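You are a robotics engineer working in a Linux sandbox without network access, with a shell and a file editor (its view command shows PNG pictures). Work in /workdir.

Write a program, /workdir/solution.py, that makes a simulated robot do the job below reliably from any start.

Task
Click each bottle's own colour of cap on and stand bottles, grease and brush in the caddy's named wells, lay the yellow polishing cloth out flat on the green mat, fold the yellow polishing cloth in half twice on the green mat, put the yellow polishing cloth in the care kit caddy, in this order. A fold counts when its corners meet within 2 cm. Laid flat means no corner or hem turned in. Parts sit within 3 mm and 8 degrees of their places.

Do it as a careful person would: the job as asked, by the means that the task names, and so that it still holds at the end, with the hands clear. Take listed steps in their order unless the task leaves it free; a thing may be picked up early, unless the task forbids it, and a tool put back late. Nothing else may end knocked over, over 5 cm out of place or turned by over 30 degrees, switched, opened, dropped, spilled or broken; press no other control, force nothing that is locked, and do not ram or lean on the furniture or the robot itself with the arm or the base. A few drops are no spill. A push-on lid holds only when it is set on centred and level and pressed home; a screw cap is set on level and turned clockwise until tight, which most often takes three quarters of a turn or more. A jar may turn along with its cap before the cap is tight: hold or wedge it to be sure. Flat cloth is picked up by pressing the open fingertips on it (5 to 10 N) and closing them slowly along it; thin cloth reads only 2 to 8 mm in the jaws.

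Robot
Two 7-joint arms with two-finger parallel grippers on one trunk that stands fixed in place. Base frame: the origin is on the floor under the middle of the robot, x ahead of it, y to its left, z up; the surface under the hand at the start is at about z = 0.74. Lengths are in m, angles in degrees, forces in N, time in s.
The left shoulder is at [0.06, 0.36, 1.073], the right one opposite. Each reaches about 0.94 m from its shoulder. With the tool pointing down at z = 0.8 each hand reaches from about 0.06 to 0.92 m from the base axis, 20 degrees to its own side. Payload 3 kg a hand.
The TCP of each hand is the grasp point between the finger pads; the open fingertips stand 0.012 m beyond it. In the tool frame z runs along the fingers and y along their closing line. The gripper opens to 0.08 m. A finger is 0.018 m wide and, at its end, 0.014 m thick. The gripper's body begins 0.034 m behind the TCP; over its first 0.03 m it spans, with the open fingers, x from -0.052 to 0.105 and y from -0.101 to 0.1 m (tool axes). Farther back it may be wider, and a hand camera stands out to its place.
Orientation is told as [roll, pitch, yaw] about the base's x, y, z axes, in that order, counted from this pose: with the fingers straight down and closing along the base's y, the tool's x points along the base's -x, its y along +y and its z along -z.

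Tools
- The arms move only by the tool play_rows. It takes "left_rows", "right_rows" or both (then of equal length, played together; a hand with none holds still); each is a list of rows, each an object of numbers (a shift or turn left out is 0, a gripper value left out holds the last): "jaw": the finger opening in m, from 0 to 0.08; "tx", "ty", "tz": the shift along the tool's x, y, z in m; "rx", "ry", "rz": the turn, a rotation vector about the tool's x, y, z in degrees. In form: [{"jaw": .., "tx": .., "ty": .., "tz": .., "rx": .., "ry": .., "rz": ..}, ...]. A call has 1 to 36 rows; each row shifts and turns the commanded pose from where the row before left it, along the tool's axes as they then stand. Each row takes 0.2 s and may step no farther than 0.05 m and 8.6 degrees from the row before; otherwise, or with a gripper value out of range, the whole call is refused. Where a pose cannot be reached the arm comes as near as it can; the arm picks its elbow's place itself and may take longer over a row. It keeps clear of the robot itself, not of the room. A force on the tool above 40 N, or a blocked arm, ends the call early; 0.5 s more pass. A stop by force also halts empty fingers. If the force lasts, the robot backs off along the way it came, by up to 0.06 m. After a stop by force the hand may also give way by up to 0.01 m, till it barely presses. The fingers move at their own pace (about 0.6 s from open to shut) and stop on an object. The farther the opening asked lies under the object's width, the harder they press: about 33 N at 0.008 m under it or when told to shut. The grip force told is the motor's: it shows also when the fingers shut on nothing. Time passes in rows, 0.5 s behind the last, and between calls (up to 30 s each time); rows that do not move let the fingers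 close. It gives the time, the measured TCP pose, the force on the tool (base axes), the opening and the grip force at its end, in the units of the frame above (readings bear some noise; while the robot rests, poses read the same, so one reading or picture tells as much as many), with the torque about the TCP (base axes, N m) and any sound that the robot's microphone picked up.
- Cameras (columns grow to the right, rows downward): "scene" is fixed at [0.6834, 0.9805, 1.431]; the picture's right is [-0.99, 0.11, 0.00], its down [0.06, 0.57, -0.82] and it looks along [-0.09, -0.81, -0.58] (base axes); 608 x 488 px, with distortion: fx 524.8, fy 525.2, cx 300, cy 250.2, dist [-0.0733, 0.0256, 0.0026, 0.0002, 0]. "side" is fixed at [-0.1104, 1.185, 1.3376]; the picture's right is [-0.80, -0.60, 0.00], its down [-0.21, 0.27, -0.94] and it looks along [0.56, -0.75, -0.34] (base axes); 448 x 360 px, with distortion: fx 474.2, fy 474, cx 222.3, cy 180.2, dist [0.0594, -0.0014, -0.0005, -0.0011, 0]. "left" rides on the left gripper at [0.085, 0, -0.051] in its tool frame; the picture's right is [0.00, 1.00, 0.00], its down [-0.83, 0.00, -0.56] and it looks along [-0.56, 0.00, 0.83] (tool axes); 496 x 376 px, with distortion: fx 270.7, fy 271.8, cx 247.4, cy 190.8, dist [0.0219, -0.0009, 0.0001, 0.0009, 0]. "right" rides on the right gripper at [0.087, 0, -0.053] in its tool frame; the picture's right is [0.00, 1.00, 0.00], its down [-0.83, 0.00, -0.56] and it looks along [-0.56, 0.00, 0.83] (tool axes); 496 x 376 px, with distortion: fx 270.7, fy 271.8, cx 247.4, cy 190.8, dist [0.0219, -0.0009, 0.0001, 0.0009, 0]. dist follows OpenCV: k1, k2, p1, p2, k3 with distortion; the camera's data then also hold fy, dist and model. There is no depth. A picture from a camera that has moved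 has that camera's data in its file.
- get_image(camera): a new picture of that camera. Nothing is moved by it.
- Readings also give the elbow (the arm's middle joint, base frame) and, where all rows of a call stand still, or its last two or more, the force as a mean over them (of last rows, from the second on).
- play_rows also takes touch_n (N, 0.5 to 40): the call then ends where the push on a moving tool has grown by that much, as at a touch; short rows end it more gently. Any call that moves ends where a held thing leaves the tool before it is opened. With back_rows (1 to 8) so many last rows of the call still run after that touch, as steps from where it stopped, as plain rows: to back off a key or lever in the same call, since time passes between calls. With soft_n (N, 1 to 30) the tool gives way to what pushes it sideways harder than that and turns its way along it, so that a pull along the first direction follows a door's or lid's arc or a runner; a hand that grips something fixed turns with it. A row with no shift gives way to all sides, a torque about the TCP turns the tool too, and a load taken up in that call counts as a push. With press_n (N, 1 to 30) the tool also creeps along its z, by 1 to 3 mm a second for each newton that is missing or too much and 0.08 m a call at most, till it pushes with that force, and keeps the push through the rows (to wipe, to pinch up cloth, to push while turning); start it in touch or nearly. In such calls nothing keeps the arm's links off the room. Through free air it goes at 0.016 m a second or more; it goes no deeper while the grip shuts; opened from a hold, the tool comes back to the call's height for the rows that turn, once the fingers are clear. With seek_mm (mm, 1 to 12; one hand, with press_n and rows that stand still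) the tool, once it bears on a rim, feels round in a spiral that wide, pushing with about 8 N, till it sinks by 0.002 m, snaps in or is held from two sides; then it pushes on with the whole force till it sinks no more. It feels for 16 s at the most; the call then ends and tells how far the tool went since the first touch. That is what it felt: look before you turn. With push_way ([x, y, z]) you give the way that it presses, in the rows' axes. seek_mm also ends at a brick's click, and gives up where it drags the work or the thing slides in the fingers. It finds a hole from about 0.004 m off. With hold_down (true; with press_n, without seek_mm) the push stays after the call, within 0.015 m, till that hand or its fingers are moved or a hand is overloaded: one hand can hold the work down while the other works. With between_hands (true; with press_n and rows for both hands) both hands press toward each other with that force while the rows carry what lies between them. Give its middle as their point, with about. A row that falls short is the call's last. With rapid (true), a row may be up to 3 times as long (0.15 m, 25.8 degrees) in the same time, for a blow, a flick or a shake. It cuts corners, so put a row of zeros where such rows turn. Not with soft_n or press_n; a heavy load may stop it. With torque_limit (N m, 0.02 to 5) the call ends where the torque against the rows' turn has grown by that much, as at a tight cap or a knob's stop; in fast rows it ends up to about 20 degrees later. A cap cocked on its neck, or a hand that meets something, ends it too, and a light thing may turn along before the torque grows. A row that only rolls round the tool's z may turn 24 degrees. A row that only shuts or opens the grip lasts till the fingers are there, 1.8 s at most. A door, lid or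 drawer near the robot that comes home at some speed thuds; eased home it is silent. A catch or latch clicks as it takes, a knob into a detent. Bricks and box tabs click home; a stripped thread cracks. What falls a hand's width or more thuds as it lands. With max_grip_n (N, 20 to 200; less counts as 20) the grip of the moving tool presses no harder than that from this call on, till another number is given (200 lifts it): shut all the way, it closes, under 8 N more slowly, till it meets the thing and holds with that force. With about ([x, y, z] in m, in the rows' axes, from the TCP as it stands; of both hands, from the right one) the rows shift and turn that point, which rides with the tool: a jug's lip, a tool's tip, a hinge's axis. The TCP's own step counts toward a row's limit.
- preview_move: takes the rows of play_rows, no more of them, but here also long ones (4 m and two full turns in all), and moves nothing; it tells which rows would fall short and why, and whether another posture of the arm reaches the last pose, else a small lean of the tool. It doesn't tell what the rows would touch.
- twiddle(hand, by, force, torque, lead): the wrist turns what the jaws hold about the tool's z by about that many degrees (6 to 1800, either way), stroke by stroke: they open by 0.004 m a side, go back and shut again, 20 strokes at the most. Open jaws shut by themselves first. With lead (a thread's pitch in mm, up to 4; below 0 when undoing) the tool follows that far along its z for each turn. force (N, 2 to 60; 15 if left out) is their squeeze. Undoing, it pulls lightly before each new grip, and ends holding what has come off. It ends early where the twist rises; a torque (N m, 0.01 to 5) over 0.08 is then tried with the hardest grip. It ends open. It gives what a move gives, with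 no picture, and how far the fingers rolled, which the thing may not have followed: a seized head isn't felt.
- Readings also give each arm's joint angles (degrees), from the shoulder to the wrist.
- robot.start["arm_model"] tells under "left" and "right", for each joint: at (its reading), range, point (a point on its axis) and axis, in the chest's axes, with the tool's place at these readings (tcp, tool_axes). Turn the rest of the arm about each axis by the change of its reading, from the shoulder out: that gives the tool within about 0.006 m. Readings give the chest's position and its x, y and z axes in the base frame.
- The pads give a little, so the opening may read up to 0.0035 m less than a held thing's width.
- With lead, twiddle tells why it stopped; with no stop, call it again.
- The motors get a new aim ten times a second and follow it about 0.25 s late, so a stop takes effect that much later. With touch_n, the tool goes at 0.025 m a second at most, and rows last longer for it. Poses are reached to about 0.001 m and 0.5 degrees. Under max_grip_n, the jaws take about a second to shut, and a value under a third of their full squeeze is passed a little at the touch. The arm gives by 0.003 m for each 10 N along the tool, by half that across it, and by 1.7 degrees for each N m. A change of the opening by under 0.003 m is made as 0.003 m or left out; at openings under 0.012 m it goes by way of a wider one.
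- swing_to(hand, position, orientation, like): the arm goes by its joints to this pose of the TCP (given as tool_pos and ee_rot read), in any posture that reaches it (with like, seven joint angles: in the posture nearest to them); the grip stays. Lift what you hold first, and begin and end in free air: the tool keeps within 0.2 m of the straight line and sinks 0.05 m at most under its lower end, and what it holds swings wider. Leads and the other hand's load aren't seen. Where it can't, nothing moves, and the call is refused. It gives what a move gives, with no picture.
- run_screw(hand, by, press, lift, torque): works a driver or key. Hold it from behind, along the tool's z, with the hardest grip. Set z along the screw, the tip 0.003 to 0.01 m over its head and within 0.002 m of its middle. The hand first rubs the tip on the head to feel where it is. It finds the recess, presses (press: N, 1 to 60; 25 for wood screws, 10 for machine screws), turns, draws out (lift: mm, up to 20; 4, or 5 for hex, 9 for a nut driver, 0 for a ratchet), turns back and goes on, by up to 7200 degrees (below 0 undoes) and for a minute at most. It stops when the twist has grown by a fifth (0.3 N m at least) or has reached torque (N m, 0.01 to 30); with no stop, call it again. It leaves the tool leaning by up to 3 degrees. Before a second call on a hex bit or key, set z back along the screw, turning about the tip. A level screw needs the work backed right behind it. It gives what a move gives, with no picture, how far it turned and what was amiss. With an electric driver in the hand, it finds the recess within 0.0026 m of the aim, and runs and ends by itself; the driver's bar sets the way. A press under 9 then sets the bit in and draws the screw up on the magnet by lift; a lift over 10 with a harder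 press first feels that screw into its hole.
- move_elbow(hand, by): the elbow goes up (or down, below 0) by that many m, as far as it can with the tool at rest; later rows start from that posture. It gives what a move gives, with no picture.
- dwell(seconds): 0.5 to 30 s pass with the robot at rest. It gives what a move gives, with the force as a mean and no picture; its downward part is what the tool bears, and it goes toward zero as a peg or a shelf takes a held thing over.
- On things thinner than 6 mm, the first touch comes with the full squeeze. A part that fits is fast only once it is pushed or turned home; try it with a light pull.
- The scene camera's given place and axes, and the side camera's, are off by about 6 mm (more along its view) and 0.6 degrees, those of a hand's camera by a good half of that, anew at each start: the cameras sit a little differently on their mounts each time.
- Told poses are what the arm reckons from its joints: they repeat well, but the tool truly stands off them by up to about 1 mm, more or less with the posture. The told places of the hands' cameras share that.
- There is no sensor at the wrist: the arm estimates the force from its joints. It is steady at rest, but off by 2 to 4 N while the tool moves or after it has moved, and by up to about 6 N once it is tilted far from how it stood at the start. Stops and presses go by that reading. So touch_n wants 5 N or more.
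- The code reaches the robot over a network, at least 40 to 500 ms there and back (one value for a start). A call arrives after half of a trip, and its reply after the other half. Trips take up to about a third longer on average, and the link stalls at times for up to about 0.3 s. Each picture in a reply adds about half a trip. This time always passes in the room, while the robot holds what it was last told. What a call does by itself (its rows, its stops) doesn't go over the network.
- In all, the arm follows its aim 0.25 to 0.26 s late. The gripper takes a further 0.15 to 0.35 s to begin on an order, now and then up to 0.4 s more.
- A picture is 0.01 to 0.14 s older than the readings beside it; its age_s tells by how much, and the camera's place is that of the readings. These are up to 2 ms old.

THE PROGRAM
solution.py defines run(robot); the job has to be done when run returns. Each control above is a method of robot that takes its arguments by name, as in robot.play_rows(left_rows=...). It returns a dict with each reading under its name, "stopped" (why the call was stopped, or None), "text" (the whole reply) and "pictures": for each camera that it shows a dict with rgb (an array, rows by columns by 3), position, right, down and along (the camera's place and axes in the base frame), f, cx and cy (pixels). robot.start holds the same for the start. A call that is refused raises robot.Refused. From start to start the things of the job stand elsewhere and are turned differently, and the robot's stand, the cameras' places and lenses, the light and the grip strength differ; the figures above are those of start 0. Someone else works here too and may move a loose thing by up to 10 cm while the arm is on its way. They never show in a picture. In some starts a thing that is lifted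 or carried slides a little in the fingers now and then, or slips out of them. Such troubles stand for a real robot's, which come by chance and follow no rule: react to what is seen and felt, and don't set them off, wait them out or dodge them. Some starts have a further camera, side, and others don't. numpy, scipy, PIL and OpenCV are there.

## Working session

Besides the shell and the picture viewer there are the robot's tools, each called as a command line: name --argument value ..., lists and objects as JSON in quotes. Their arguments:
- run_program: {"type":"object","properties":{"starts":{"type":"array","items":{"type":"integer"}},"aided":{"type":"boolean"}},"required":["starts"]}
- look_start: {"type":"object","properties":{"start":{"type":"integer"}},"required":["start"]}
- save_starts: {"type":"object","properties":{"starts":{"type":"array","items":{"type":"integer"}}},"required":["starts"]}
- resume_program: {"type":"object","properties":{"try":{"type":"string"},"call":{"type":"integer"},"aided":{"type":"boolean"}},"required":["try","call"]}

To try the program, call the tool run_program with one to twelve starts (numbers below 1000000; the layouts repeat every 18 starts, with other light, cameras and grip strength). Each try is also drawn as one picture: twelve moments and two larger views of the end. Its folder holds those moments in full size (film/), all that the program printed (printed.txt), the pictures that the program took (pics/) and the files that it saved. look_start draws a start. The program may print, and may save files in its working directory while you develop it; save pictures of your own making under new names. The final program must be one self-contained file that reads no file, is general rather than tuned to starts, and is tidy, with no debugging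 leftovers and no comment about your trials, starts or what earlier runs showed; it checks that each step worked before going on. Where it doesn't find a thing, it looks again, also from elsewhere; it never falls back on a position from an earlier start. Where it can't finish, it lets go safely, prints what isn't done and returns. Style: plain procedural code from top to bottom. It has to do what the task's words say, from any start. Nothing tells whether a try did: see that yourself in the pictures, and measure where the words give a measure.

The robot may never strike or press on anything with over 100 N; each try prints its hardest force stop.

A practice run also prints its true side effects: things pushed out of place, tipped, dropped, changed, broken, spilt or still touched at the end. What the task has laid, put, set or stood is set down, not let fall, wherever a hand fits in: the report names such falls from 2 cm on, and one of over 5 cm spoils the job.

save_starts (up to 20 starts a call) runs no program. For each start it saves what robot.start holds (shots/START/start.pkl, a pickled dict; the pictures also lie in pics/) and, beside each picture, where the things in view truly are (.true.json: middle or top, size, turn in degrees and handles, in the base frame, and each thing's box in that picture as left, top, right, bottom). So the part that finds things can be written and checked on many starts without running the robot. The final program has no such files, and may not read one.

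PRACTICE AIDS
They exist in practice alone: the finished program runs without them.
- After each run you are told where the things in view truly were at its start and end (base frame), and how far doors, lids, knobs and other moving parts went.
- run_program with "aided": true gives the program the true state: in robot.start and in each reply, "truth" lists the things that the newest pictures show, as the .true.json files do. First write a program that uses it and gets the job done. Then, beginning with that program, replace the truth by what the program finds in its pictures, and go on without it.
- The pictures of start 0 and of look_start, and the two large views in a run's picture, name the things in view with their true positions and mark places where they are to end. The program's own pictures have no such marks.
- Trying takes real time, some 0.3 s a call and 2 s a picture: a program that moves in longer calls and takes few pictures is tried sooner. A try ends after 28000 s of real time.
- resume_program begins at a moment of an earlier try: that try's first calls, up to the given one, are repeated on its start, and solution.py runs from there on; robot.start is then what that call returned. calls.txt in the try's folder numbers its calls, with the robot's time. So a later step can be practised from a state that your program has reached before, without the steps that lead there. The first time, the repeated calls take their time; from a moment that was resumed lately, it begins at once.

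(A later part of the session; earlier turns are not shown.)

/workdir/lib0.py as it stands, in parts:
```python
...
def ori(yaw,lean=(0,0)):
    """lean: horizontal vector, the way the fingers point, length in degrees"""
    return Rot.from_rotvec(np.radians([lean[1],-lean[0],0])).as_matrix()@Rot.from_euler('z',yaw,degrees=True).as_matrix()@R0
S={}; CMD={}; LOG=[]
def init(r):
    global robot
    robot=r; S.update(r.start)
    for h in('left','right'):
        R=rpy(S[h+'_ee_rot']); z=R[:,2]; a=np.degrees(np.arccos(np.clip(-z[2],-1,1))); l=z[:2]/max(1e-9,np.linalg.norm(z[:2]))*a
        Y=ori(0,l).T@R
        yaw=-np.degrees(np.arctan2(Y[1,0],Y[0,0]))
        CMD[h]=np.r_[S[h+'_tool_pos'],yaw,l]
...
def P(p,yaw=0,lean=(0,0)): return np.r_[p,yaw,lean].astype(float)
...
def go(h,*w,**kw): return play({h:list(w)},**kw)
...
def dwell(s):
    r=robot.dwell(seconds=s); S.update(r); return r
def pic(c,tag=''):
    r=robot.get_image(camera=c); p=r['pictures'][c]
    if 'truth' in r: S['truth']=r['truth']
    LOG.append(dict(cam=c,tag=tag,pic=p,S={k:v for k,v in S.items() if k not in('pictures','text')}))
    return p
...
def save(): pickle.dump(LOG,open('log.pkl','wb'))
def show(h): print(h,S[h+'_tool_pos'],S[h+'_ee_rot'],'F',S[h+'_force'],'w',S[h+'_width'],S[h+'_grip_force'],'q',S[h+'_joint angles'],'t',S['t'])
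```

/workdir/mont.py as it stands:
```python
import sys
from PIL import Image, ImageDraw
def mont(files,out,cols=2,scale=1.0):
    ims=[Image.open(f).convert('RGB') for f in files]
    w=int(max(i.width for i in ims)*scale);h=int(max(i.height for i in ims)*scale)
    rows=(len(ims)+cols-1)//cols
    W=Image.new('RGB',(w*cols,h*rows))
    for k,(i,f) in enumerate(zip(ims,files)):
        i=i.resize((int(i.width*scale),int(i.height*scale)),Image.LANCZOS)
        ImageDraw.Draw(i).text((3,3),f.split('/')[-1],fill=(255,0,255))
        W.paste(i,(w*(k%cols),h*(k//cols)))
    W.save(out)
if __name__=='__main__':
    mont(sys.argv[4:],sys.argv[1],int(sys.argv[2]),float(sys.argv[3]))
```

run_program --starts '[0,8,13,17]' --aided true

```text
start 0: the program crashed; ended at 24 s after 18 calls; force stops 0; side effects: none; picture: runs/003_start0/film.png
truly, at the start (base frame, m): oil bottle middle [0.67, 0.079, 0.784], turned -101.0 degrees; wash bottle middle [0.637, 0.018, 0.789], turned -35.0 degrees; grease tub middle [0.605, 0.12, 0.759], turned -133.0 degrees; chain brush middle [0.541, 0.165, 0.758], turned -118.0 degrees; bottle cap middle [0.451, 0.236, 0.75], turned 122.0 degrees; bottle cap middle [0.406, 0.271, 0.75], turned 111.0 degrees; yellow polishing cloth middle [0.589, -0.128, 0.756], its own corners [[0.588, -0.158, 0.741], [0.513, -0.096, 0.741], [0.575, -0.187, 0.772], [0.7, -0.217, 0.741]], 27% lying open; green mat top [0.709, 0.38, 0.742], turned 135.0 degrees; care kit caddy top [0.377, 0.121, 0.744], turned -135.0 degrees; care kit caddy middle [0.408, 0.09, 0.751], turned -135.0 degrees
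truly, at the end (base frame, m): oil bottle middle [0.67, 0.079, 0.784], turned -101.0 degrees; wash bottle middle [0.637, 0.018, 0.789], turned -35.0 degrees; grease tub middle [0.605, 0.12, 0.759], turned -133.0 degrees; chain brush middle [0.541, 0.165, 0.758], turned -118.0 degrees; bottle cap middle [0.451, 0.236, 0.75], turned 122.0 degrees; bottle cap middle [0.406, 0.271, 0.75], turned 111.0 degrees; yellow polishing cloth middle [0.589, -0.128, 0.756], its own corners [[0.588, -0.158, 0.741], [0.513, -0.096, 0.741], [0.575, -0.187, 0.772], [0.7, -0.217, 0.741]], 27% lying open; green mat top [0.709, 0.38, 0.742], turned 135.0 degrees; care kit caddy top [0.377, 0.121, 0.744], turned -135.0 degrees; care kit caddy middle [0.408, 0.09, 0.751], turned -135.0 degrees; orange t-shirt middle [0.799, 0.089, 0.762], its own corners (two of the hem, then the upper outer ends) [[0.818, 0.141, 0.743], [0.8, 0.082, 0.742], [0.732, 0.11, 0.741], [0.911, 0.039, 0.741]], the middle of its top edge [0.792, 0.032, 0.742], 22% lying open
8, 0.3] w 0.08 0.0 q [14.6, 22.9, 17.3, 102.2, 11.0, 85.3, 28.7] t 5.5
left [0.4957, 0.0439, 0.973] [-0.1, 34.1, 0.0] F [-2.4, 0.8, 0.3] w 0.08 0.1 q [14.6, 22.9, 17.3, 102.2, 10.9, 85.3, 28.7] t 7.2
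target [0.4392 0.044  0.8982] 0 [-10.  -0.]
left [0.4394, 0.0444, 0.8984] [0.1, 10.1, 0.1] F [-0.1, -0.3, 2.4] w 0.08 0.0 q [20.0, 10.6, 18.2, 132.5, 4.0, 45.5, 35.2] t 8.7
left [0.4394, 0.0444, 0.8982] [0.2, 10.1, 0.0] F [-0.1, -0.1, 2.3] w 0.08 0.0 q [20.0, 10.6, 18.2, 132.5, 3.9, 45.6, 35.2] t 9.8
left [0.4394, 0.0444, 0.8983] [0.2, 10.1, 0.0] F [-0.1, -0.1, 2.4] w 0.08 0.1 q [20.0, 10.6, 18.2, 132.5, 3.9, 45.6, 35.2] t 11.5
target [0.454  0.0532 0.8987] 90 [-1.2246468e-15 -2.0000000e+01]
left [0.4533, 0.0533, 0.8985] [-0.4, 20.1, 90.0] F [-2.4, -0.7, 1.6] w 0.08 0.1 q [21.0, 6.3, 16.6, 143.2, 38.4, 22.5, 92.6] t 15.2
left [0.4534, 0.0531, 0.8985] [-0.5, 20.0, 89.8] F [-2.3, -0.7, 1.5] w 0.08 0.1 q [21.0, 6.3, 16.6, 143.2, 38.3, 22.5, 92.5] t 16.3
left [0.4534, 0.0531, 0.8985] [-0.5, 20.0, 89.8] F [-2.3, -0.7, 1.5] w 0.08 0.0 q [21.0, 6.3, 16.6, 143.2, 38.3, 22.5, 92.5] t 18.1
target [0.4454 0.0472 0.8987] 160 [18.79385242 -6.84040287]
left [0.4484, 0.049, 0.8991] [0.1, 16.7, 135.1] F [-0.3, -0.9, 1.6] w 0.08 0.0 q [127.0, 55.9, -85.1, 140.8, 86.7, 52.2, 118.8] t 21.4
left [0.4484, 0.0493, 0.8988] [0.0, 16.6, 135.1] F [-0.3, -1.0, 1.6] w 0.08 0.0 q [127.0, 55.9, -85.1, 140.8, 86.6, 52.2, 118.8] t 22.5
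left [0.4484, 0.0494, 0.8988] [0.0, 16.6, 135.1] F [-0.3, -1.0, 1.6] w 0.08 0.1 q [127.0, 55.9, -85.1, 140.8, 86.6, 52.2, 118.8] t 24.3
target [0.4555 0.0351 0.8987] -80 [-3.47296355 19.69615506]
Traceback (most recent call last):
  File "solution.py", line 74, in run
    go(h,P(p,yaw,lean)); show(h); dwell(0.5); show(h); pic(h,'cal'); dwell(1); show(h)
    ~~^^^^^^^^^^^^^^^^^
  File "solution.py", line 50, in go
    def go(h,*w,**kw): return play({h:list(w)},**kw)
                              ~~~~^^^^^^^^^^^^^^^^^^
  File "solution.py", line 44, in play
    r=robot.play_rows(**a,**kw); S.update(r)
Refused: row 1 steps farther than a row can; nothing moved

start 8: the program crashed; ended at 24 s after 18 calls; force stops 0; side effects: none; picture: runs/003_start8/film.png
truly, at the start (base frame, m): oil bottle middle [0.642, 0.052, 0.784], turned -144.0 degrees; wash bottle middle [0.589, -0.037, 0.789], turned 43.0 degrees; grease tub middle [0.595, 0.087, 0.759], turned 49.0 degrees; chain brush middle [0.538, 0.159, 0.758], turned 99.0 degrees; bottle cap middle [0.506, 0.215, 0.75], turned -51.0 degrees; bottle cap middle [0.685, -0.041, 0.75], turned -105.0 degrees; yellow polishing cloth middle [0.689, -0.172, 0.754], its own corners [[0.671, -0.208, 0.741], [0.602, -0.151, 0.742], [0.738, -0.158, 0.76], [0.832, -0.204, 0.741]], 23% lying open; green mat top [0.744, 0.345, 0.742], turned 135.0 degrees; care kit caddy top [0.413, 0.085, 0.744], turned -135.0 degrees; care kit caddy middle [0.443, 0.054, 0.751], turned -135.0 degrees; orange t-shirt middle [0.834, 0.054, 0.762], its own corners (two of the hem, then the upper outer ends) [[0.854, 0.106, 0.743], [0.836, 0.047, 0.742], [0.768, 0.075, 0.741], [0.947, 0.004, 0.741]], the middle of its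 top edge [0.827, -0.003, 0.742], 22% lying open
truly, at the end (base frame, m): oil bottle middle [0.642, 0.052, 0.784], turned -144.0 degrees; wash bottle middle [0.589, -0.037, 0.789], turned 43.0 degrees; grease tub middle [0.595, 0.087, 0.759], turned 49.0 degrees; chain brush middle [0.538, 0.159, 0.758], turned 99.0 degrees; bottle cap middle [0.506, 0.215, 0.75], turned -51.0 degrees; bottle cap middle [0.685, -0.041, 0.75], turned -105.0 degrees; yellow polishing cloth middle [0.689, -0.172, 0.754], its own corners [[0.671, -0.208, 0.741], [0.602, -0.151, 0.742], [0.738, -0.158, 0.76], [0.832, -0.204, 0.741]], 23% lying open; green mat top [0.744, 0.345, 0.742], turned 135.0 degrees; care kit caddy top [0.413, 0.085, 0.744], turned -135.0 degrees; care kit caddy middle [0.443, 0.054, 0.751], turned -135.0 degrees; orange t-shirt middle [0.834, 0.054, 0.762], its own corners (two of the hem, then the upper outer ends) [[0.854, 0.106, 0.743], [0.836, 0.047, 0.742], [0.768, 0.075, 0.741], [0.947, 0.004, 0.741]], the middle of its top edge [0.827, -0.003, 0.742], 22% lying open
0.0799 0.0 q [19.4, 31.4, 14.4, 88.6, 10.6, 89.8, 30.9] t 5.4
left [0.5309, 0.0081, 0.973] [0.1, 34.0, 0.0] F [2.0, 2.5, -0.9] w 0.0799 0.0 q [19.4, 31.4, 14.4, 88.6, 10.6, 89.8, 30.9] t 7.2
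target [0.4742 0.008  0.8982] 0 [-10.  -0.]
left [0.4745, 0.0071, 0.8987] [-0.2, 10.0, 0.1] F [0.9, 1.7, 1.2] w 0.0799 0.1 q [25.3, 17.4, 13.9, 122.2, 3.1, 48.5, 36.7] t 8.6
left [0.4739, 0.007, 0.8986] [-0.2, 10.0, 0.0] F [0.6, 1.2, 1.0] w 0.0799 0.1 q [25.3, 17.4, 13.9, 122.3, 3.0, 48.6, 36.7] t 9.7
left [0.4739, 0.007, 0.8987] [-0.2, 10.0, 0.0] F [0.6, 1.2, 1.1] w 0.0799 0.0 q [25.3, 17.4, 13.9, 122.3, 3.0, 48.6, 36.7] t 11.5
target [0.489  0.0172 0.8987] 90 [-1.2246468e-15 -2.0000000e+01]
left [0.4891, 0.0175, 0.8977] [0.2, 19.9, 90.2] F [2.6, 1.7, -0.2] w 0.0799 0.2 q [27.6, 12.8, 10.1, 133.8, 33.5, 25.2, 97.8] t 15.1
left [0.489, 0.0175, 0.8982] [0.1, 19.9, 90.0] F [2.6, 1.3, -0.4] w 0.0799 0.1 q [27.6, 12.7, 10.1, 133.9, 33.5, 25.1, 97.7] t 16.2
left [0.489, 0.0175, 0.8982] [0.1, 19.9, 90.0] F [2.6, 1.4, -0.4] w 0.0799 0.0 q [27.6, 12.7, 10.1, 133.9, 33.5, 25.1, 97.7] t 17.9
target [0.4804 0.0112 0.8987] 160 [18.79385242 -6.84040287]
left [0.4842, 0.0134, 0.8988] [-0.5, 16.7, 132.1] F [3.8, 1.0, 1.0] w 0.0799 0.1 q [119.9, 61.7, -82.8, 131.6, 87.9, 57.1, 118.6] t 20.6
left [0.4841, 0.0131, 0.8989] [-0.5, 16.7, 132.1] F [3.5, 1.0, 1.1] w 0.0799 0.1 q [119.9, 61.6, -82.7, 131.5, 87.7, 57.1, 118.7] t 21.7
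left [0.4841, 0.0131, 0.8989] [-0.5, 16.7, 132.1] F [3.5, 1.1, 1.2] w 0.0799 0.1 q [119.9, 61.6, -82.7, 131.5, 87.7, 57.1, 118.7] t 23.4
target [ 0.4905 -0.0009  0.8987] -80 [-3.47296355 19.69615506]
Traceback (most recent call last):
  File "solution.py", line 74, in run
    go(h,P(p,yaw,lean)); show(h); dwell(0.5); show(h); pic(h,'cal'); dwell(1); show(h)
    ~~^^^^^^^^^^^^^^^^^
  File "solution.py", line 50, in go
    def go(h,*w,**kw): return play({h:list(w)},**kw)
                              ~~~~^^^^^^^^^^^^^^^^^^
  File "solution.py", line 44, in play
    r=robot.play_rows(**a,**kw); S.update(r)
Refused: row 1 steps farther than a row can; nothing moved

start 13: the program crashed; ended at 21 s after 18 calls; force stops 0; side effects: none; picture: runs/003_start13/film.png
truly, at the start (base frame, m): oil bottle middle [0.501, -0.307, 0.784], turned -174.0 degrees; wash bottle middle [0.473, -0.364, 0.789], turned -130.0 degrees; grease tub middle [0.489, -0.241, 0.759], turned -170.0 degrees; chain brush middle [0.474, -0.086, 0.758], turned 170.0 degrees; bottle cap middle [0.519, -0.046, 0.75], turned -172.0 degrees; bottle cap middle [0.519, -0.176, 0.75], turned 72.0 degrees; yellow polishing cloth middle [0.362, -0.442, 0.755], its own corners [[0.345, -0.456, 0.741], [0.361, -0.363, 0.741], [0.28, -0.47, 0.767], [0.361, -0.592, 0.741]], 29% lying open; green mat top [0.77, -0.182, 0.742], turned 90.0 degrees; care kit caddy top [0.352, -0.131, 0.744], turned -180.0 degrees; orange t-shirt middle [0.628, -0.452, 0.762], its own corners (two of the hem, then the upper outer ends) [[0.679, -0.428, 0.743], [0.624, -0.458, 0.742], [0.596, -0.39, 0.741], [0.672, -0.567, 0.741]], the middle of its top edge [0.583, -0.487, 0.742], 22% lying open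; care kit caddy middle [0.352, -0.175, 0.751], turned -180.0 degrees
truly, at the end (base frame, m): oil bottle middle [0.501, -0.307, 0.784], turned -174.0 degrees; wash bottle middle [0.473, -0.364, 0.789], turned -130.0 degrees; grease tub middle [0.489, -0.241, 0.759], turned -170.0 degrees; chain brush middle [0.474, -0.086, 0.758], turned 170.0 degrees; bottle cap middle [0.519, -0.046, 0.75], turned -172.0 degrees; bottle cap middle [0.519, -0.176, 0.75], turned 72.0 degrees; yellow polishing cloth middle [0.362, -0.442, 0.755], its own corners [[0.345, -0.456, 0.741], [0.361, -0.363, 0.741], [0.28, -0.47, 0.767], [0.361, -0.592, 0.741]], 29% lying open; green mat top [0.77, -0.182, 0.742], turned 90.0 degrees; care kit caddy top [0.352, -0.131, 0.744], turned -180.0 degrees; care kit caddy middle [0.352, -0.175, 0.751], turned -180.0 degrees; orange t-shirt middle [0.628, -0.452, 0.762], its own corners (two of the hem, then the upper outer ends) [[0.679, -0.428, 0.743], [0.624, -0.458, 0.742], [0.596, -0.39, 0.741], [0.672, -0.567, 0.741]], the middle of its top edge [0.583, -0.487, 0.742], 22% lying open
4.3, 87.6, 53.9] t 4.5
left [0.3937, -0.2399, 0.9729] [-0.1, 33.9, 0.1] F [-1.4, 0.8, -3.2] w 0.0801 0.1 q [40.8, 45.7, 19.4, 67.9, 14.3, 87.6, 53.9] t 6.2
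target [ 0.3372 -0.24    0.8982] 0 [-10.  -0.]
left [0.3368, -0.2405, 0.8978] [0.3, 10.2, 0.1] F [-0.3, 1.8, -0.4] w 0.0801 0.0 q [51.1, 34.1, 14.2, 96.5, 1.3, 55.1, 62.5] t 7.8
left [0.3369, -0.2405, 0.898] [0.3, 10.2, 0.0] F [-0.1, 1.7, -0.3] w 0.0801 0.1 q [51.1, 34.1, 14.2, 96.5, 1.3, 55.1, 62.5] t 8.9
left [0.3369, -0.2405, 0.898] [0.3, 10.2, 0.0] F [-0.1, 1.7, -0.4] w 0.0801 0.1 q [51.1, 34.1, 14.2, 96.5, 1.3, 55.1, 62.5] t 10.7
target [ 0.352  -0.2309  0.8987] 90 [-1.2246468e-15 -2.0000000e+01]
left [0.3518, -0.2303, 0.8987] [-0.2, 20.1, 90.1] F [0.4, -0.6, -0.8] w 0.0801 0.1 q [89.2, 29.0, -26.4, 113.5, 45.6, 28.2, 119.3] t 14.3
left [0.3512, -0.2306, 0.8983] [-0.3, 19.9, 89.8] F [0.1, -0.4, -1.2] w 0.0801 0.2 q [89.3, 29.1, -26.4, 113.5, 45.3, 28.2, 119.4] t 15.4
left [0.3512, -0.2306, 0.8983] [-0.3, 19.9, 89.8] F [0.0, -0.5, -1.1] w 0.0801 0.1 q [89.3, 29.1, -26.4, 113.5, 45.3, 28.2, 119.4] t 17.1
target [ 0.3434 -0.2369  0.8987] 160 [18.79385242 -6.84040287]
left [0.3504, -0.2304, 0.8991] [0.7, 18.8, 102.9] F [-0.1, 1.0, -0.4] w 0.0801 0.1 q [127.9, 68.4, -78.6, 110.2, 90.4, 63.1, 118.7] t 18.5
left [0.3516, -0.2302, 0.8982] [0.7, 18.7, 102.9] F [-0.5, 1.4, -0.7] w 0.0801 0.0 q [127.7, 68.4, -78.5, 110.1, 90.3, 63.1, 118.7] t 19.6
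left [0.3516, -0.2302, 0.8983] [0.7, 18.7, 102.9] F [-0.4, 1.4, -0.5] w 0.0801 0.1 q [127.7, 68.4, -78.5, 110.1, 90.3, 63.1, 118.7] t 21.3
target [ 0.3536 -0.249   0.8987] -80 [-3.47296355 19.69615506]
Traceback (most recent call last):
  File "solution.py", line 74, in run
    go(h,P(p,yaw,lean)); show(h); dwell(0.5); show(h); pic(h,'cal'); dwell(1); show(h)
    ~~^^^^^^^^^^^^^^^^^
  File "solution.py", line 50, in go
    def go(h,*w,**kw): return play({h:list(w)},**kw)
                              ~~~~^^^^^^^^^^^^^^^^^^
  File "solution.py", line 44, in play
    r=robot.play_rows(**a,**kw); S.update(r)
Refused: row 1 steps farther than a row can; nothing moved

start 17: the program crashed; ended at 27 s after 18 calls; force stops 0; side effects: none; picture: runs/003_start17/film.png
truly, at the start (base frame, m): oil bottle middle [0.662, 0.041, 0.784], turned -122.0 degrees; wash bottle middle [0.752, -0.035, 0.789], turned -109.0 degrees; grease tub middle [0.624, 0.078, 0.759], turned -135.0 degrees; chain brush middle [0.574, 0.129, 0.758], turned -144.0 degrees; bottle cap middle [0.495, 0.239, 0.75], turned -129.0 degrees; bottle cap middle [0.498, 0.168, 0.75], turned -102.0 degrees; yellow polishing cloth middle [0.703, -0.214, 0.757], its own corners [[0.721, -0.23, 0.741], [0.625, -0.188, 0.741], [0.733, -0.263, 0.783], [0.828, -0.282, 0.741]], 25% lying open; green mat top [0.78, 0.309, 0.742], turned 135.0 degrees; care kit caddy top [0.448, 0.05, 0.744], turned -135.0 degrees; care kit caddy middle [0.479, 0.019, 0.751], turned -135.0 degrees; orange t-shirt middle [0.87, 0.019, 0.762], its own corners (two of the hem, then the upper outer ends) [[0.889, 0.071, 0.743], [0.871, 0.012, 0.742], [0.803, 0.039, 0.741], [0.982, -0.032, 0.741]], the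 middle of its top edge [0.862, -0.038, 0.742], 22% lying open
truly, at the end (base frame, m): oil bottle middle [0.662, 0.041, 0.784], turned -122.0 degrees; wash bottle middle [0.752, -0.035, 0.789], turned -109.0 degrees; grease tub middle [0.624, 0.078, 0.759], turned -135.0 degrees; chain brush middle [0.574, 0.129, 0.758], turned -144.0 degrees; bottle cap middle [0.495, 0.239, 0.75], turned -129.0 degrees; bottle cap middle [0.498, 0.168, 0.75], turned -102.0 degrees; yellow polishing cloth middle [0.703, -0.214, 0.757], its own corners [[0.721, -0.23, 0.741], [0.625, -0.188, 0.741], [0.733, -0.263, 0.783], [0.828, -0.282, 0.741]], 25% lying open; green mat top [0.78, 0.309, 0.742], turned 135.0 degrees; care kit caddy top [0.448, 0.05, 0.744], turned -135.0 degrees; care kit caddy middle [0.479, 0.019, 0.751], turned -135.0 degrees; orange t-shirt middle [0.87, 0.019, 0.762], its own corners (two of the hem, then the upper outer ends) [[0.889, 0.071, 0.743], [0.871, 0.012, 0.742], [0.803, 0.039, 0.741], [0.982, -0.032, 0.741]], the middle of its top edge [0.862, -0.038, 0.742], 22% lying open
41.8, 14.5, 71.8, 9.3, 95.6, 33.6] t 6.7
left [0.5673, -0.0264, 0.9718] [-0.2, 34.0, 0.0] F [1.1, 0.0, 0.7] w 0.0799 0.2 q [21.7, 41.8, 14.5, 71.8, 9.3, 95.6, 33.6] t 8.7
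target [ 0.5102 -0.027   0.8982] 0 [-10.  -0.]
left [0.5103, -0.0269, 0.8983] [0.1, 10.1, 0.0] F [1.7, -0.2, 0.6] w 0.0799 0.1 q [27.3, 24.7, 12.7, 110.8, 1.3, 52.9, 38.4] t 10.2
left [0.5103, -0.027, 0.8983] [0.1, 10.1, -0.1] F [1.6, -0.3, 0.6] w 0.0799 0.0 q [27.3, 24.8, 12.7, 110.7, 1.2, 53.0, 38.3] t 11.5
left [0.5103, -0.027, 0.8984] [0.1, 10.1, -0.1] F [1.7, -0.3, 0.7] w 0.0799 0.2 q [27.3, 24.7, 12.7, 110.7, 1.2, 53.0, 38.3] t 13.5
target [ 0.525  -0.0178  0.8987] 90 [-1.2246468e-15 -2.0000000e+01]
left [0.5256, -0.0176, 0.8988] [0.1, 20.1, 90.1] F [0.8, 0.4, 0.0] w 0.0799 0.0 q [30.7, 19.1, 7.1, 124.1, 30.2, 27.8, 101.6] t 17.2
left [0.5253, -0.0179, 0.8986] [0.0, 20.1, 89.9] F [0.7, 0.1, 0.2] w 0.0799 0.1 q [30.7, 19.2, 7.2, 124.1, 30.1, 27.8, 101.5] t 18.4
left [0.5254, -0.0179, 0.8987] [0.0, 20.1, 89.9] F [0.7, 0.1, 0.1] w 0.0799 0.0 q [30.7, 19.2, 7.2, 124.1, 30.1, 27.8, 101.5] t 20.4
target [ 0.5164 -0.0238  0.8987] 160 [18.79385242 -6.84040287]
left [0.5203, -0.021, 0.8985] [-0.6, 16.3, 129.0] F [0.5, 0.3, 0.1] w 0.0799 0.1 q [112.6, 65.8, -81.0, 121.7, 87.9, 61.2, 118.8] t 23.6
left [0.5203, -0.0209, 0.8985] [-0.6, 16.3, 129.0] F [0.6, 0.3, 0.1] w 0.0799 0.1 q [112.6, 65.8, -81.0, 121.7, 87.9, 61.2, 118.8] t 24.8
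left [0.5203, -0.0209, 0.8985] [-0.6, 16.3, 129.0] F [0.5, 0.2, 0.1] w 0.0799 0.1 q [112.6, 65.8, -81.0, 121.7, 87.9, 61.2, 118.8] t 26.8
target [ 0.5265 -0.0359  0.8987] -80 [-3.47296355 19.69615506]
Traceback (most recent call last):
  File "solution.py", line 74, in run
    go(h,P(p,yaw,lean)); show(h); dwell(0.5); show(h); pic(h,'cal'); dwell(1); show(h)
    ~~^^^^^^^^^^^^^^^^^
  File "solution.py", line 50, in go
    def go(h,*w,**kw): return play({h:list(w)},**kw)
                              ~~~~^^^^^^^^^^^^^^^^^^
  File "solution.py", line 44, in play
    r=robot.play_rows(**a,**kw); S.update(r)
Refused: row 1 steps farther than a row can; nothing moved
```

```bash
cd /workdir; cat >> lib0.py <<'EOF'
def skew(a): return np.array([[0,-a[2],a[1]],[a[2],0,-a[0]],[-a[1],a[0],0]])
def fk(h,q):
    m=robot.start['arm_model'][h] if 'arm_model' in robot.start else ARM[h]
    R=np.eye(3); t=np.array(S['chest position'],float); P_=[];A=[]
    for p,a,d in zip(np.array(m['point']),np.array(m['axis']),np.radians(q-np.array(m['at']))):
        P_.append(R@p+t);A.append(R@a); K=skew(a/np.linalg.norm(a)); T=np.eye(3)+np.sin(d)*K+(1-np.cos(d))*K@K
        t=t+R@(p-T@p); R=R@T
    return R@np.array(m['tcp'])+t,R@np.array(m['tool_axes']).T,np.array(P_),np.array(A)
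def ik(h,pose_,q):
    q=np.array(q,float); Rt=ori(pose_[3],pose_[4:])
    for i in range(30):
        p,R,P_,A=fk(h,q); e=np.r_[pose_[:3]-p,0.3*Rot.from_matrix(Rt@R.T).as_rotvec()]
        if np.linalg.norm(e)<3e-4: return q,True
        J=np.vstack([np.cross(A,p-P_).T,0.3*A.T]); dq=J.T@np.linalg.solve(J@J.T+4e-4*np.eye(6),e)
        q+=np.degrees(dq*min(1,0.3/np.abs(dq).max()))
    return q,False
EOF
cat > e1.py <<'EOF'
def run(r):
    init(r)
    import sys; sys.stdout=open('out.txt','w')
    cad=[t for t in S['truth'] if t['name']=='care kit caddy' and 'centre' in t][0]
    c=np.array(cad['centre']); a=np.radians(cad['yaw']+180); u=np.array([np.cos(a),np.sin(a),0]); v=np.array([-u[1],u[0],0])
    def B(x,y,z): return np.r_[(c+u*x+v*y)[:2],z]
    go('right',P([0.35,-0.40,1.1]))
    for h in('left','right'):
        sh=np.array([0.06,0.36 if h=='left' else -0.36]); d_=c[:2]-sh; az=np.degrees(np.arctan2(d_[1],d_[0]))
        for yaw,tl,d in((0,30,0.28),(80,15,0.22),(0,10,0.20),(-90,15,0.22),(-160,10,0.20)):
            yaw+=az
            y=np.radians(yaw); lean=-tl*np.array([np.cos(y),np.sin(y)]); R=ori(yaw,lean)
            al=R@np.array([-0.56,0,0.83]); p=B(0,-0.055,0.762)-al*d-R@np.array([0.085,0,-0.051])
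            print('target',p.round(4),yaw,lean)
            q=S[h+'_joint angles']
            for k in range(10): q,ok=ik(h,CMD[h]+(P(p,yaw,lean)-CMD[h])*(k+1)/10,q)
            print('pred',q.round(1),ok)
            go(h,P(p,yaw,lean),hold=2); show(h); pic(h,'cal'); dwell(0.5); show(h)
        go(h,P([0.35,0.4 if h=='left' else -0.4,1.1]));show(h)
    for i in range(4):
        rr=robot.play_rows(left_rows=[{}]); S.update(rr); show('left')
    for i in range(6):
        rr=robot.play_rows(left_rows=[dict(tx=0.0005)]); S.update(rr); show('left')
    pic('scene'); pic('side')
    save(); sys.stdout.flush()
EOF
cat lib0.py e1.py > solution.py
```

```text
(no output)
```

run_program --starts '[8,13]' --aided true

```text
start 8: the program ran to its end; ended at 70 s after 45 calls; force stops 0; side effects: none; picture: runs/004_start8/film.png
truly, at the start (base frame, m): oil bottle middle [0.642, 0.052, 0.784], turned -144.0 degrees; wash bottle middle [0.589, -0.037, 0.789], turned 43.0 degrees; grease tub middle [0.595, 0.087, 0.759], turned 49.0 degrees; chain brush middle [0.538, 0.159, 0.758], turned 99.0 degrees; bottle cap middle [0.506, 0.215, 0.75], turned -51.0 degrees; bottle cap middle [0.685, -0.041, 0.75], turned -105.0 degrees; yellow polishing cloth middle [0.689, -0.172, 0.754], its own corners [[0.671, -0.208, 0.741], [0.602, -0.151, 0.742], [0.738, -0.158, 0.76], [0.832, -0.204, 0.741]], 23% lying open; green mat top [0.744, 0.345, 0.742], turned 135.0 degrees; care kit caddy top [0.413, 0.085, 0.744], turned -135.0 degrees; care kit caddy middle [0.443, 0.054, 0.751], turned -135.0 degrees; orange t-shirt middle [0.834, 0.054, 0.762], its own corners (two of the hem, then the upper outer ends) [[0.854, 0.106, 0.743], [0.836, 0.047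, 0.742], [0.768, 0.075, 0.741], [0.947, 0.004, 0.741]], the middle of its top edge [0.827, -0.003, 0.742], 22% lying open
truly, at the end (base frame, m): oil bottle middle [0.642, 0.052, 0.784], turned -144.0 degrees; wash bottle middle [0.589, -0.037, 0.789], turned 43.0 degrees; grease tub middle [0.595, 0.087, 0.759], turned 49.0 degrees; chain brush middle [0.538, 0.159, 0.758], turned 99.0 degrees; bottle cap middle [0.506, 0.215, 0.75], turned -51.0 degrees; bottle cap middle [0.685, -0.041, 0.75], turned -105.0 degrees; yellow polishing cloth middle [0.689, -0.172, 0.754], its own corners [[0.671, -0.208, 0.741], [0.602, -0.151, 0.742], [0.738, -0.158, 0.76], [0.832, -0.204, 0.741]], 23% lying open; green mat top [0.744, 0.345, 0.742], turned 135.0 degrees; care kit caddy top [0.413, 0.085, 0.744], turned -135.0 degrees

start 13: the program crashed; ended at 9 s after 8 calls; force stops 0; side effects: none; picture: runs/004_start13/film.png
truly, at the start (base frame, m): oil bottle middle [0.501, -0.307, 0.784], turned -174.0 degrees; wash bottle middle [0.473, -0.364, 0.789], turned -130.0 degrees; grease tub middle [0.489, -0.241, 0.759], turned -170.0 degrees; chain brush middle [0.474, -0.086, 0.758], turned 170.0 degrees; bottle cap middle [0.519, -0.046, 0.75], turned -172.0 degrees; bottle cap middle [0.519, -0.176, 0.75], turned 72.0 degrees; yellow polishing cloth middle [0.362, -0.442, 0.755], its own corners [[0.345, -0.456, 0.741], [0.361, -0.363, 0.741], [0.28, -0.47, 0.767], [0.361, -0.592, 0.741]], 29% lying open; green mat top [0.77, -0.182, 0.742], turned 90.0 degrees; care kit caddy top [0.352, -0.131, 0.744], turned -180.0 degrees; orange t-shirt middle [0.628, -0.452, 0.762], its own corners (two of the hem, then the upper outer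 ends) [[0.679, -0.428, 0.743], [0.624, -0.458, 0.742], [0.596, -0.39, 0.741], [0.672, -0.567, 0.741]], the middle of its top edge [0.583, -0.487, 0.742], 22% lying open; care kit caddy middle [0.352, -0.175, 0.751], turned -180.0 degrees
truly, at the end (base frame, m): oil bottle middle [0.501, -0.307, 0.784], turned -174.0 degrees; wash bottle middle [0.473, -0.364, 0.789], turned -130.0 degrees; grease tub middle [0.489, -0.241, 0.759], turned -170.0 degrees; chain brush middle [0.474, -0.086, 0.758], turned 170.0 degrees; bottle cap middle [0.519, -0.046, 0.75], turned -172.0 degrees; bottle cap middle [0.519, -0.176, 0.75], turned 72.0 degrees; yellow polishing cloth middle [0.362, -0.442, 0.755], its own corners [[0.345, -0.456, 0.741], [0.361, -0.363, 0.741], [0.28, -0.47, 0.767], [0.361, -0.592, 0.741]], 29% lying open; green mat top [0.77, -0.182, 0.742], turned 90.0 degrees; care kit caddy top [0.352, -0.131, 0.744], turned -180.0 degrees; care kit caddy middle [0.352, -0.175, 0.751], turned -180.0 degrees; orange t-shirt middle [0.628, -0.452, 0.762], its own corners (two of the hem, then the upper outer ends) [[0.679, -0.428, 0.743], [0.624, -0.458, 0.742], [0.596, -0.39, 0.741], [0.672, -0.567, 0.741]], the middle of its top edge [0.583, -0.487, 0.742], 22% lying open
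Traceback (most recent call last):
  File "solution.py", line 96, in run
    go(h,P(p,yaw,lean),hold=2); show(h); pic(h,'cal'); dwell(0.5); show(h)
    ~~^^^^^^^^^^^^^^^^^^^^^^^^
  File "solution.py", line 50, in go
    def go(h,*w,**kw): return play({h:list(w)},**kw)
                              ~~~~^^^^^^^^^^^^^^^^^^
  File "solution.py", line 44, in play
    r=robot.play_rows(**a,**kw); S.update(r)
Refused: row 1 steps farther than a row can; nothing moved
```

```bash
cd /workdir; ls runs/004_start8; cut -c1-170 runs/004_start8/out.txt
```

```text
calls.txt
film
film.png
log.pkl
out.txt
pics
printed.txt
solution.py
target [ 0.5042 -0.0027  0.955 ] -38.62330250591556 [-23.43800018  18.72592181]
pred [24.5 31.1 18.  91.  -7.3 89.4  5.9] True
left [0.5037, -0.0026, 0.955] [0.1, 30.1, -38.3] F [1.8, 1.9, -1.0] w 0.0799 0.0 q [24.6, 31.1, 17.8, 91.0, -7.1, 89.5, 6.1] t 5.2
left [0.5038, -0.0024, 0.9551] [0.1, 30.1, -38.2] F [1.8, 1.9, -0.9] w 0.0799 0.0 q [24.6, 31.1, 17.8, 91.0, -7.0, 89.4, 6.1] t 6.4
target [0.4798 0.0132 0.899 ] 41.37669749408444 [-11.2556995   -9.91510105]
pred [ 24.7  15.8  11.9 125.5  16.7  43.5  65. ] True
left [0.4801, 0.0136, 0.8989] [-0.2, 15.1, 41.1] F [3.0, 0.8, -0.5] w 0.0799 0.0 q [24.8, 15.8, 11.8, 125.6, 16.9, 43.3, 64.5] t 10.4
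left [0.4801, 0.0136, 0.8988] [-0.2, 15.1, 41.0] F [2.9, 0.8, -0.5] w 0.0799 0.1 q [24.7, 15.9, 11.8, 125.6, 16.9, 43.4, 64.5] t 11.7
target [0.4767 0.0192 0.8799] -38.62330250591556 [-7.81266673  6.24197394]
pred [ 22.7  19.9  16.9 121.7  -7.4  49.5   5.8] True
left [0.4766, 0.019, 0.8802] [0.0, 10.0, -38.6] F [1.1, 2.1, 0.2] w 0.0799 0.1 q [22.7, 19.9, 16.9, 121.7, -7.4, 49.5, 5.9] t 15.3
left [0.4766, 0.0189, 0.8803] [0.0, 10.0, -38.6] F [1.2, 2.1, 0.1] w 0.0799 0.1 q [22.7, 19.9, 16.9, 121.7, -7.4, 49.5, 5.9] t 16.5
target [0.4837 0.0173 0.899 ] -128.62330250591555 [ 9.36296091 11.71900009]
pred [ 18.4  16.3  23.8 126.1 -31.7  44.2 -63.2] True
left [0.4835, 0.0175, 0.8988] [0.0, 15.3, -128.4] F [0.9, 2.5, 0.5] w 0.0799 0.0 q [18.7, 16.4, 23.7, 126.1, -32.0, 44.4, -62.6] t 20.5
left [0.4835, 0.0175, 0.8988] [0.0, 15.3, -128.4] F [0.9, 2.5, 0.5] w 0.0799 0.1 q [18.7, 16.4, 23.7, 126.1, -32.0, 44.4, -62.6] t 21.8
target [0.4882 0.013  0.8799] -198.62330250591555 [ 9.47638609 -3.19344745]
pred [   2.5   19.    34.8  132.2  -32.4   25.8 -135.1] True
left [0.4884, 0.0126, 0.88] [0.0, 9.7, 161.3] F [1.0, 1.7, 0.9] w 0.0799 0.0 q [2.1, 19.2, 35.3, 131.9, -32.3, 26.3, -135.3] t 25.2
left [0.4884, 0.0126, 0.8801] [0.0, 9.7, 161.4] F [1.0, 1.6, 0.9] w 0.0799 0.0 q [2.1, 19.2, 35.3, 131.9, -32.3, 26.3, -135.2] t 26.4
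left [0.3504, 0.4013, 1.0978] [-0.2, -0.3, -0.3] F [1.5, 0.2, -0.4] w 0.0799 0.0 q [-37.2, -54.3, 23.8, 156.1, 20.0, 76.3, -27.9] t 32.6
target [0.5013 0.036  0.955 ] 47.227445749261136 [-20.37269268 -22.02165736]
pred [31.5 34.3 14.3 85.1 -8.8 91.7  0.5] True
right [0.5011, 0.0359, 0.9554] [0.0, 30.1, 47.2] F [0.4, -2.3, 0.2] w 0.0799 0.1 q [31.0, 34.5, 15.0, 85.0, -9.2, 91.9, 0.7] t 36.2
right [0.5011, 0.0357, 0.9555] [0.0, 30.1, 47.2] F [0.5, -2.3, 0.3] w 0.0799 0.1 q [31.0, 34.5, 15.0, 85.0, -9.2, 91.9, 0.7] t 37.5
target [0.4836 0.0128 0.899 ] 127.22744574926114 [  9.07470897 -11.94360319]
pred [ 21.9  19.5  23.2 121.3 -31.4  47.1 -60.3] True
right [0.4835, 0.0135, 0.899] [0.1, 15.1, 127.2] F [0.1, 1.2, 1.3] w 0.0799 0.1 q [21.9, 19.6, 23.3, 121.1, -31.6, 47.3, -60.1] t 41.5
right [0.4835, 0.0135, 0.899] [0.1, 15.1, 127.2] F [0.1, 1.3, 1.3] w 0.0799 0.1 q [21.9, 19.6, 23.3, 121.1, -31.6, 47.3, -60.0] t 42.7
target [0.4774 0.0102 0.8799] 47.227445749261136 [-6.79089756 -7.34055245]
pred [ 25.5  22.7  16.9 117.3  -9.5  51.3   1.1] True
right [0.478, 0.0101, 0.8799] [0.3, 9.5, 47.5] F [-1.1, 0.8, 0.2] w 0.0799 0.1 q [25.2, 22.5, 17.0, 117.7, -9.3, 50.6, 0.6] t 46.3
right [0.478, 0.0101, 0.8799] [0.3, 9.5, 47.5] F [-1.1, 0.7, 0.2] w 0.0799 0.1 q [25.2, 22.5, 17.0, 117.7, -9.3, 50.6, 0.6] t 47.6
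target [0.4798 0.017  0.899 ] -42.772554250738864 [-11.01082868  10.18634634]
pred [ 28.6  18.2  10.5 122.1  16.9  43.6  68.8] True
right [0.4793, 0.0168, 0.8985] [-0.2, 14.6, -42.7] F [-1.4, -1.0, 0.8] w 0.0799 0.1 q [28.8, 18.2, 10.4, 122.1, 16.3, 43.5, 69.2] t 51.6
right [0.4793, 0.0168, 0.8985] [-0.2, 14.6, -42.7] F [-1.4, -1.0, 0.8] w 0.0799 0.1 q [28.8, 18.2, 10.4, 122.1, 16.3, 43.5, 69.2] t 52.8
target [0.4845 0.0212 0.8799] -112.77255425073886 [3.87073952 9.22048673]
pred [ 45.2  17.7  -3.3 129.4  12.7  24.4 143.8] True
right [0.4843, 0.0212, 0.8807] [-0.2, 10.0, -112.8] F [-1.5, -0.8, 2.6] w 0.0799 0.1 q [95.5, 30.1, -53.4, 125.9, 50.9, 36.1, 118.6] t 56.2
right [0.4844, 0.0212, 0.8807] [-0.2, 10.0, -112.8] F [-1.5, -0.8, 2.6] w 0.0799 0.1 q [95.5, 30.1, -53.4, 125.9, 50.8, 36.1, 118.6] t 57.5
right [0.3486, -0.3993, 1.0993] [0.2, -0.1, 0.0] F [-2.0, 0.7, 1.4] w 0.0799 0.0 q [130.8, 59.8, -147.4, 155.1, 28.3, 81.4, -35.9] t 61.6
left [0.3512, 0.4013, 1.098] [-0.1, -0.3, -0.5] F [2.6, 0.6, -0.3] w 0.0799 0.0 q [-37.9, -54.3, 24.4, 156.0, 20.5, 76.4, -28.5] t 62.4
left [0.3512, 0.4013, 1.0981] [-0.1, -0.3, -0.5] F [2.6, 0.6, -0.4] w 0.0799 0.0 q [-37.9, -54.3, 24.4, 156.0, 20.5, 76.4, -28.5] t 63.2
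left [0.3512, 0.4013, 1.0981] [-0.1, -0.3, -0.5] F [2.6, 0.6, -0.4] w 0.0799 0.1 q [-37.9, -54.3, 24.4, 156.0, 20.5, 76.4, -28.5] t 64.0
left [0.3512, 0.4013, 1.0981] [-0.1, -0.3, -0.5] F [2.6, 0.6, -0.4] w 0.0799 0.1 q [-37.9, -54.3, 24.4, 156.0, 20.5, 76.4, -28.5] t 64.8
left [0.3512, 0.4013, 1.0981] [-0.1, -0.3, -0.5] F [2.6, 0.6, -0.4] w 0.0799 0.2 q [-37.9, -54.3, 24.4, 156.0, 20.5, 76.4, -28.5] t 65.6
left [0.3494, 0.402, 1.0982] [-0.1, -0.3, -0.5] F [2.8, -0.1, -0.8] w 0.0799 0.0 q [-37.8, -54.6, 24.3, 156.1, 20.4, 76.5, -28.6] t 66.4
left [0.3495, 0.402, 1.0982] [-0.1, -0.3, -0.5] F [2.9, -0.1, -0.8] w 0.0799 0.1 q [-37.9, -54.6, 24.3, 156.1, 20.4, 76.5, -28.6] t 67.2
left [0.3488, 0.4012, 1.0981] [-0.1, -0.3, -0.5] F [3.0, 0.4, -0.5] w 0.0799 0.0 q [-37.8, -54.8, 24.2, 156.2, 20.4, 76.7, -28.5] t 68.0
left [0.3487, 0.4012, 1.0981] [-0.1, -0.3, -0.5] F [3.0, 0.5, -0.5] w 0.0799 0.0 q [-37.8, -54.8, 24.2, 156.2, 20.4, 76.7, -28.5] t 68.8
left [0.3472, 0.4016, 1.098] [-0.1, -0.3, -0.5] F [3.2, 0.6, 0.1] w 0.0799 0.0 q [-37.7, -55.1, 24.1, 156.4, 20.3, 76.8, -28.6] t 69.5
```

```bash
cd /workdir; cut -c1-170 runs/004_start13/out.txt; python3 mont.py v/a.png 4 0.95 $(ls runs/004_start8/pics/*.png | grep -v 000_)
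```

```text
target [ 0.3657 -0.255   0.955 ] -61.37453554728521 [-14.3724606   26.33310419]
pred [ 58.7  67.6  16.5  26.6 -12.7 116.4   5.2] False
left [0.3974, -0.2209, 0.9682] [4.5, 25.2, -50.9] F [-0.3, 1.7, -0.9] w 0.0801 0.0 q [32.5, 60.7, 55.9, 56.2, -40.1, 107.0, 25.1] t 5.7
left [0.3972, -0.2208, 0.9684] [4.5, 25.2, -50.9] F [-0.5, 1.4, -0.9] w 0.0801 0.1 q [32.4, 60.6, 55.9, 56.4, -40.0, 106.9, 25.2] t 7.0
target [ 0.3493 -0.2309  0.899 ] 18.625464452714787 [-14.21439838  -4.79070754]
pred [ 14.1  49.3  56.4  98.4 -29.8  56.3  96.7] True
left [0.3972, -0.2208, 0.9683] [4.5, 25.2, -50.9] F [-0.5, 1.5, -0.9] w 0.0801 0.0 q [32.4, 60.6, 55.9, 56.4, -40.0, 106.9, 25.2] t 7.8
left [0.3972, -0.2208, 0.9683] [4.5, 25.2, -50.9] F [-0.5, 1.6, -0.9] w 0.0801 0.0 q [32.4, 60.6, 55.9, 56.4, -40.0, 106.9, 25.2] t 9.0
target [ 0.3488 -0.2242  0.8799] -61.37453554728521 [-4.7908202  8.7777014]
pred [ 18.4  56.3  60.1  90.7 -47.6  73.8  28.1] True
```

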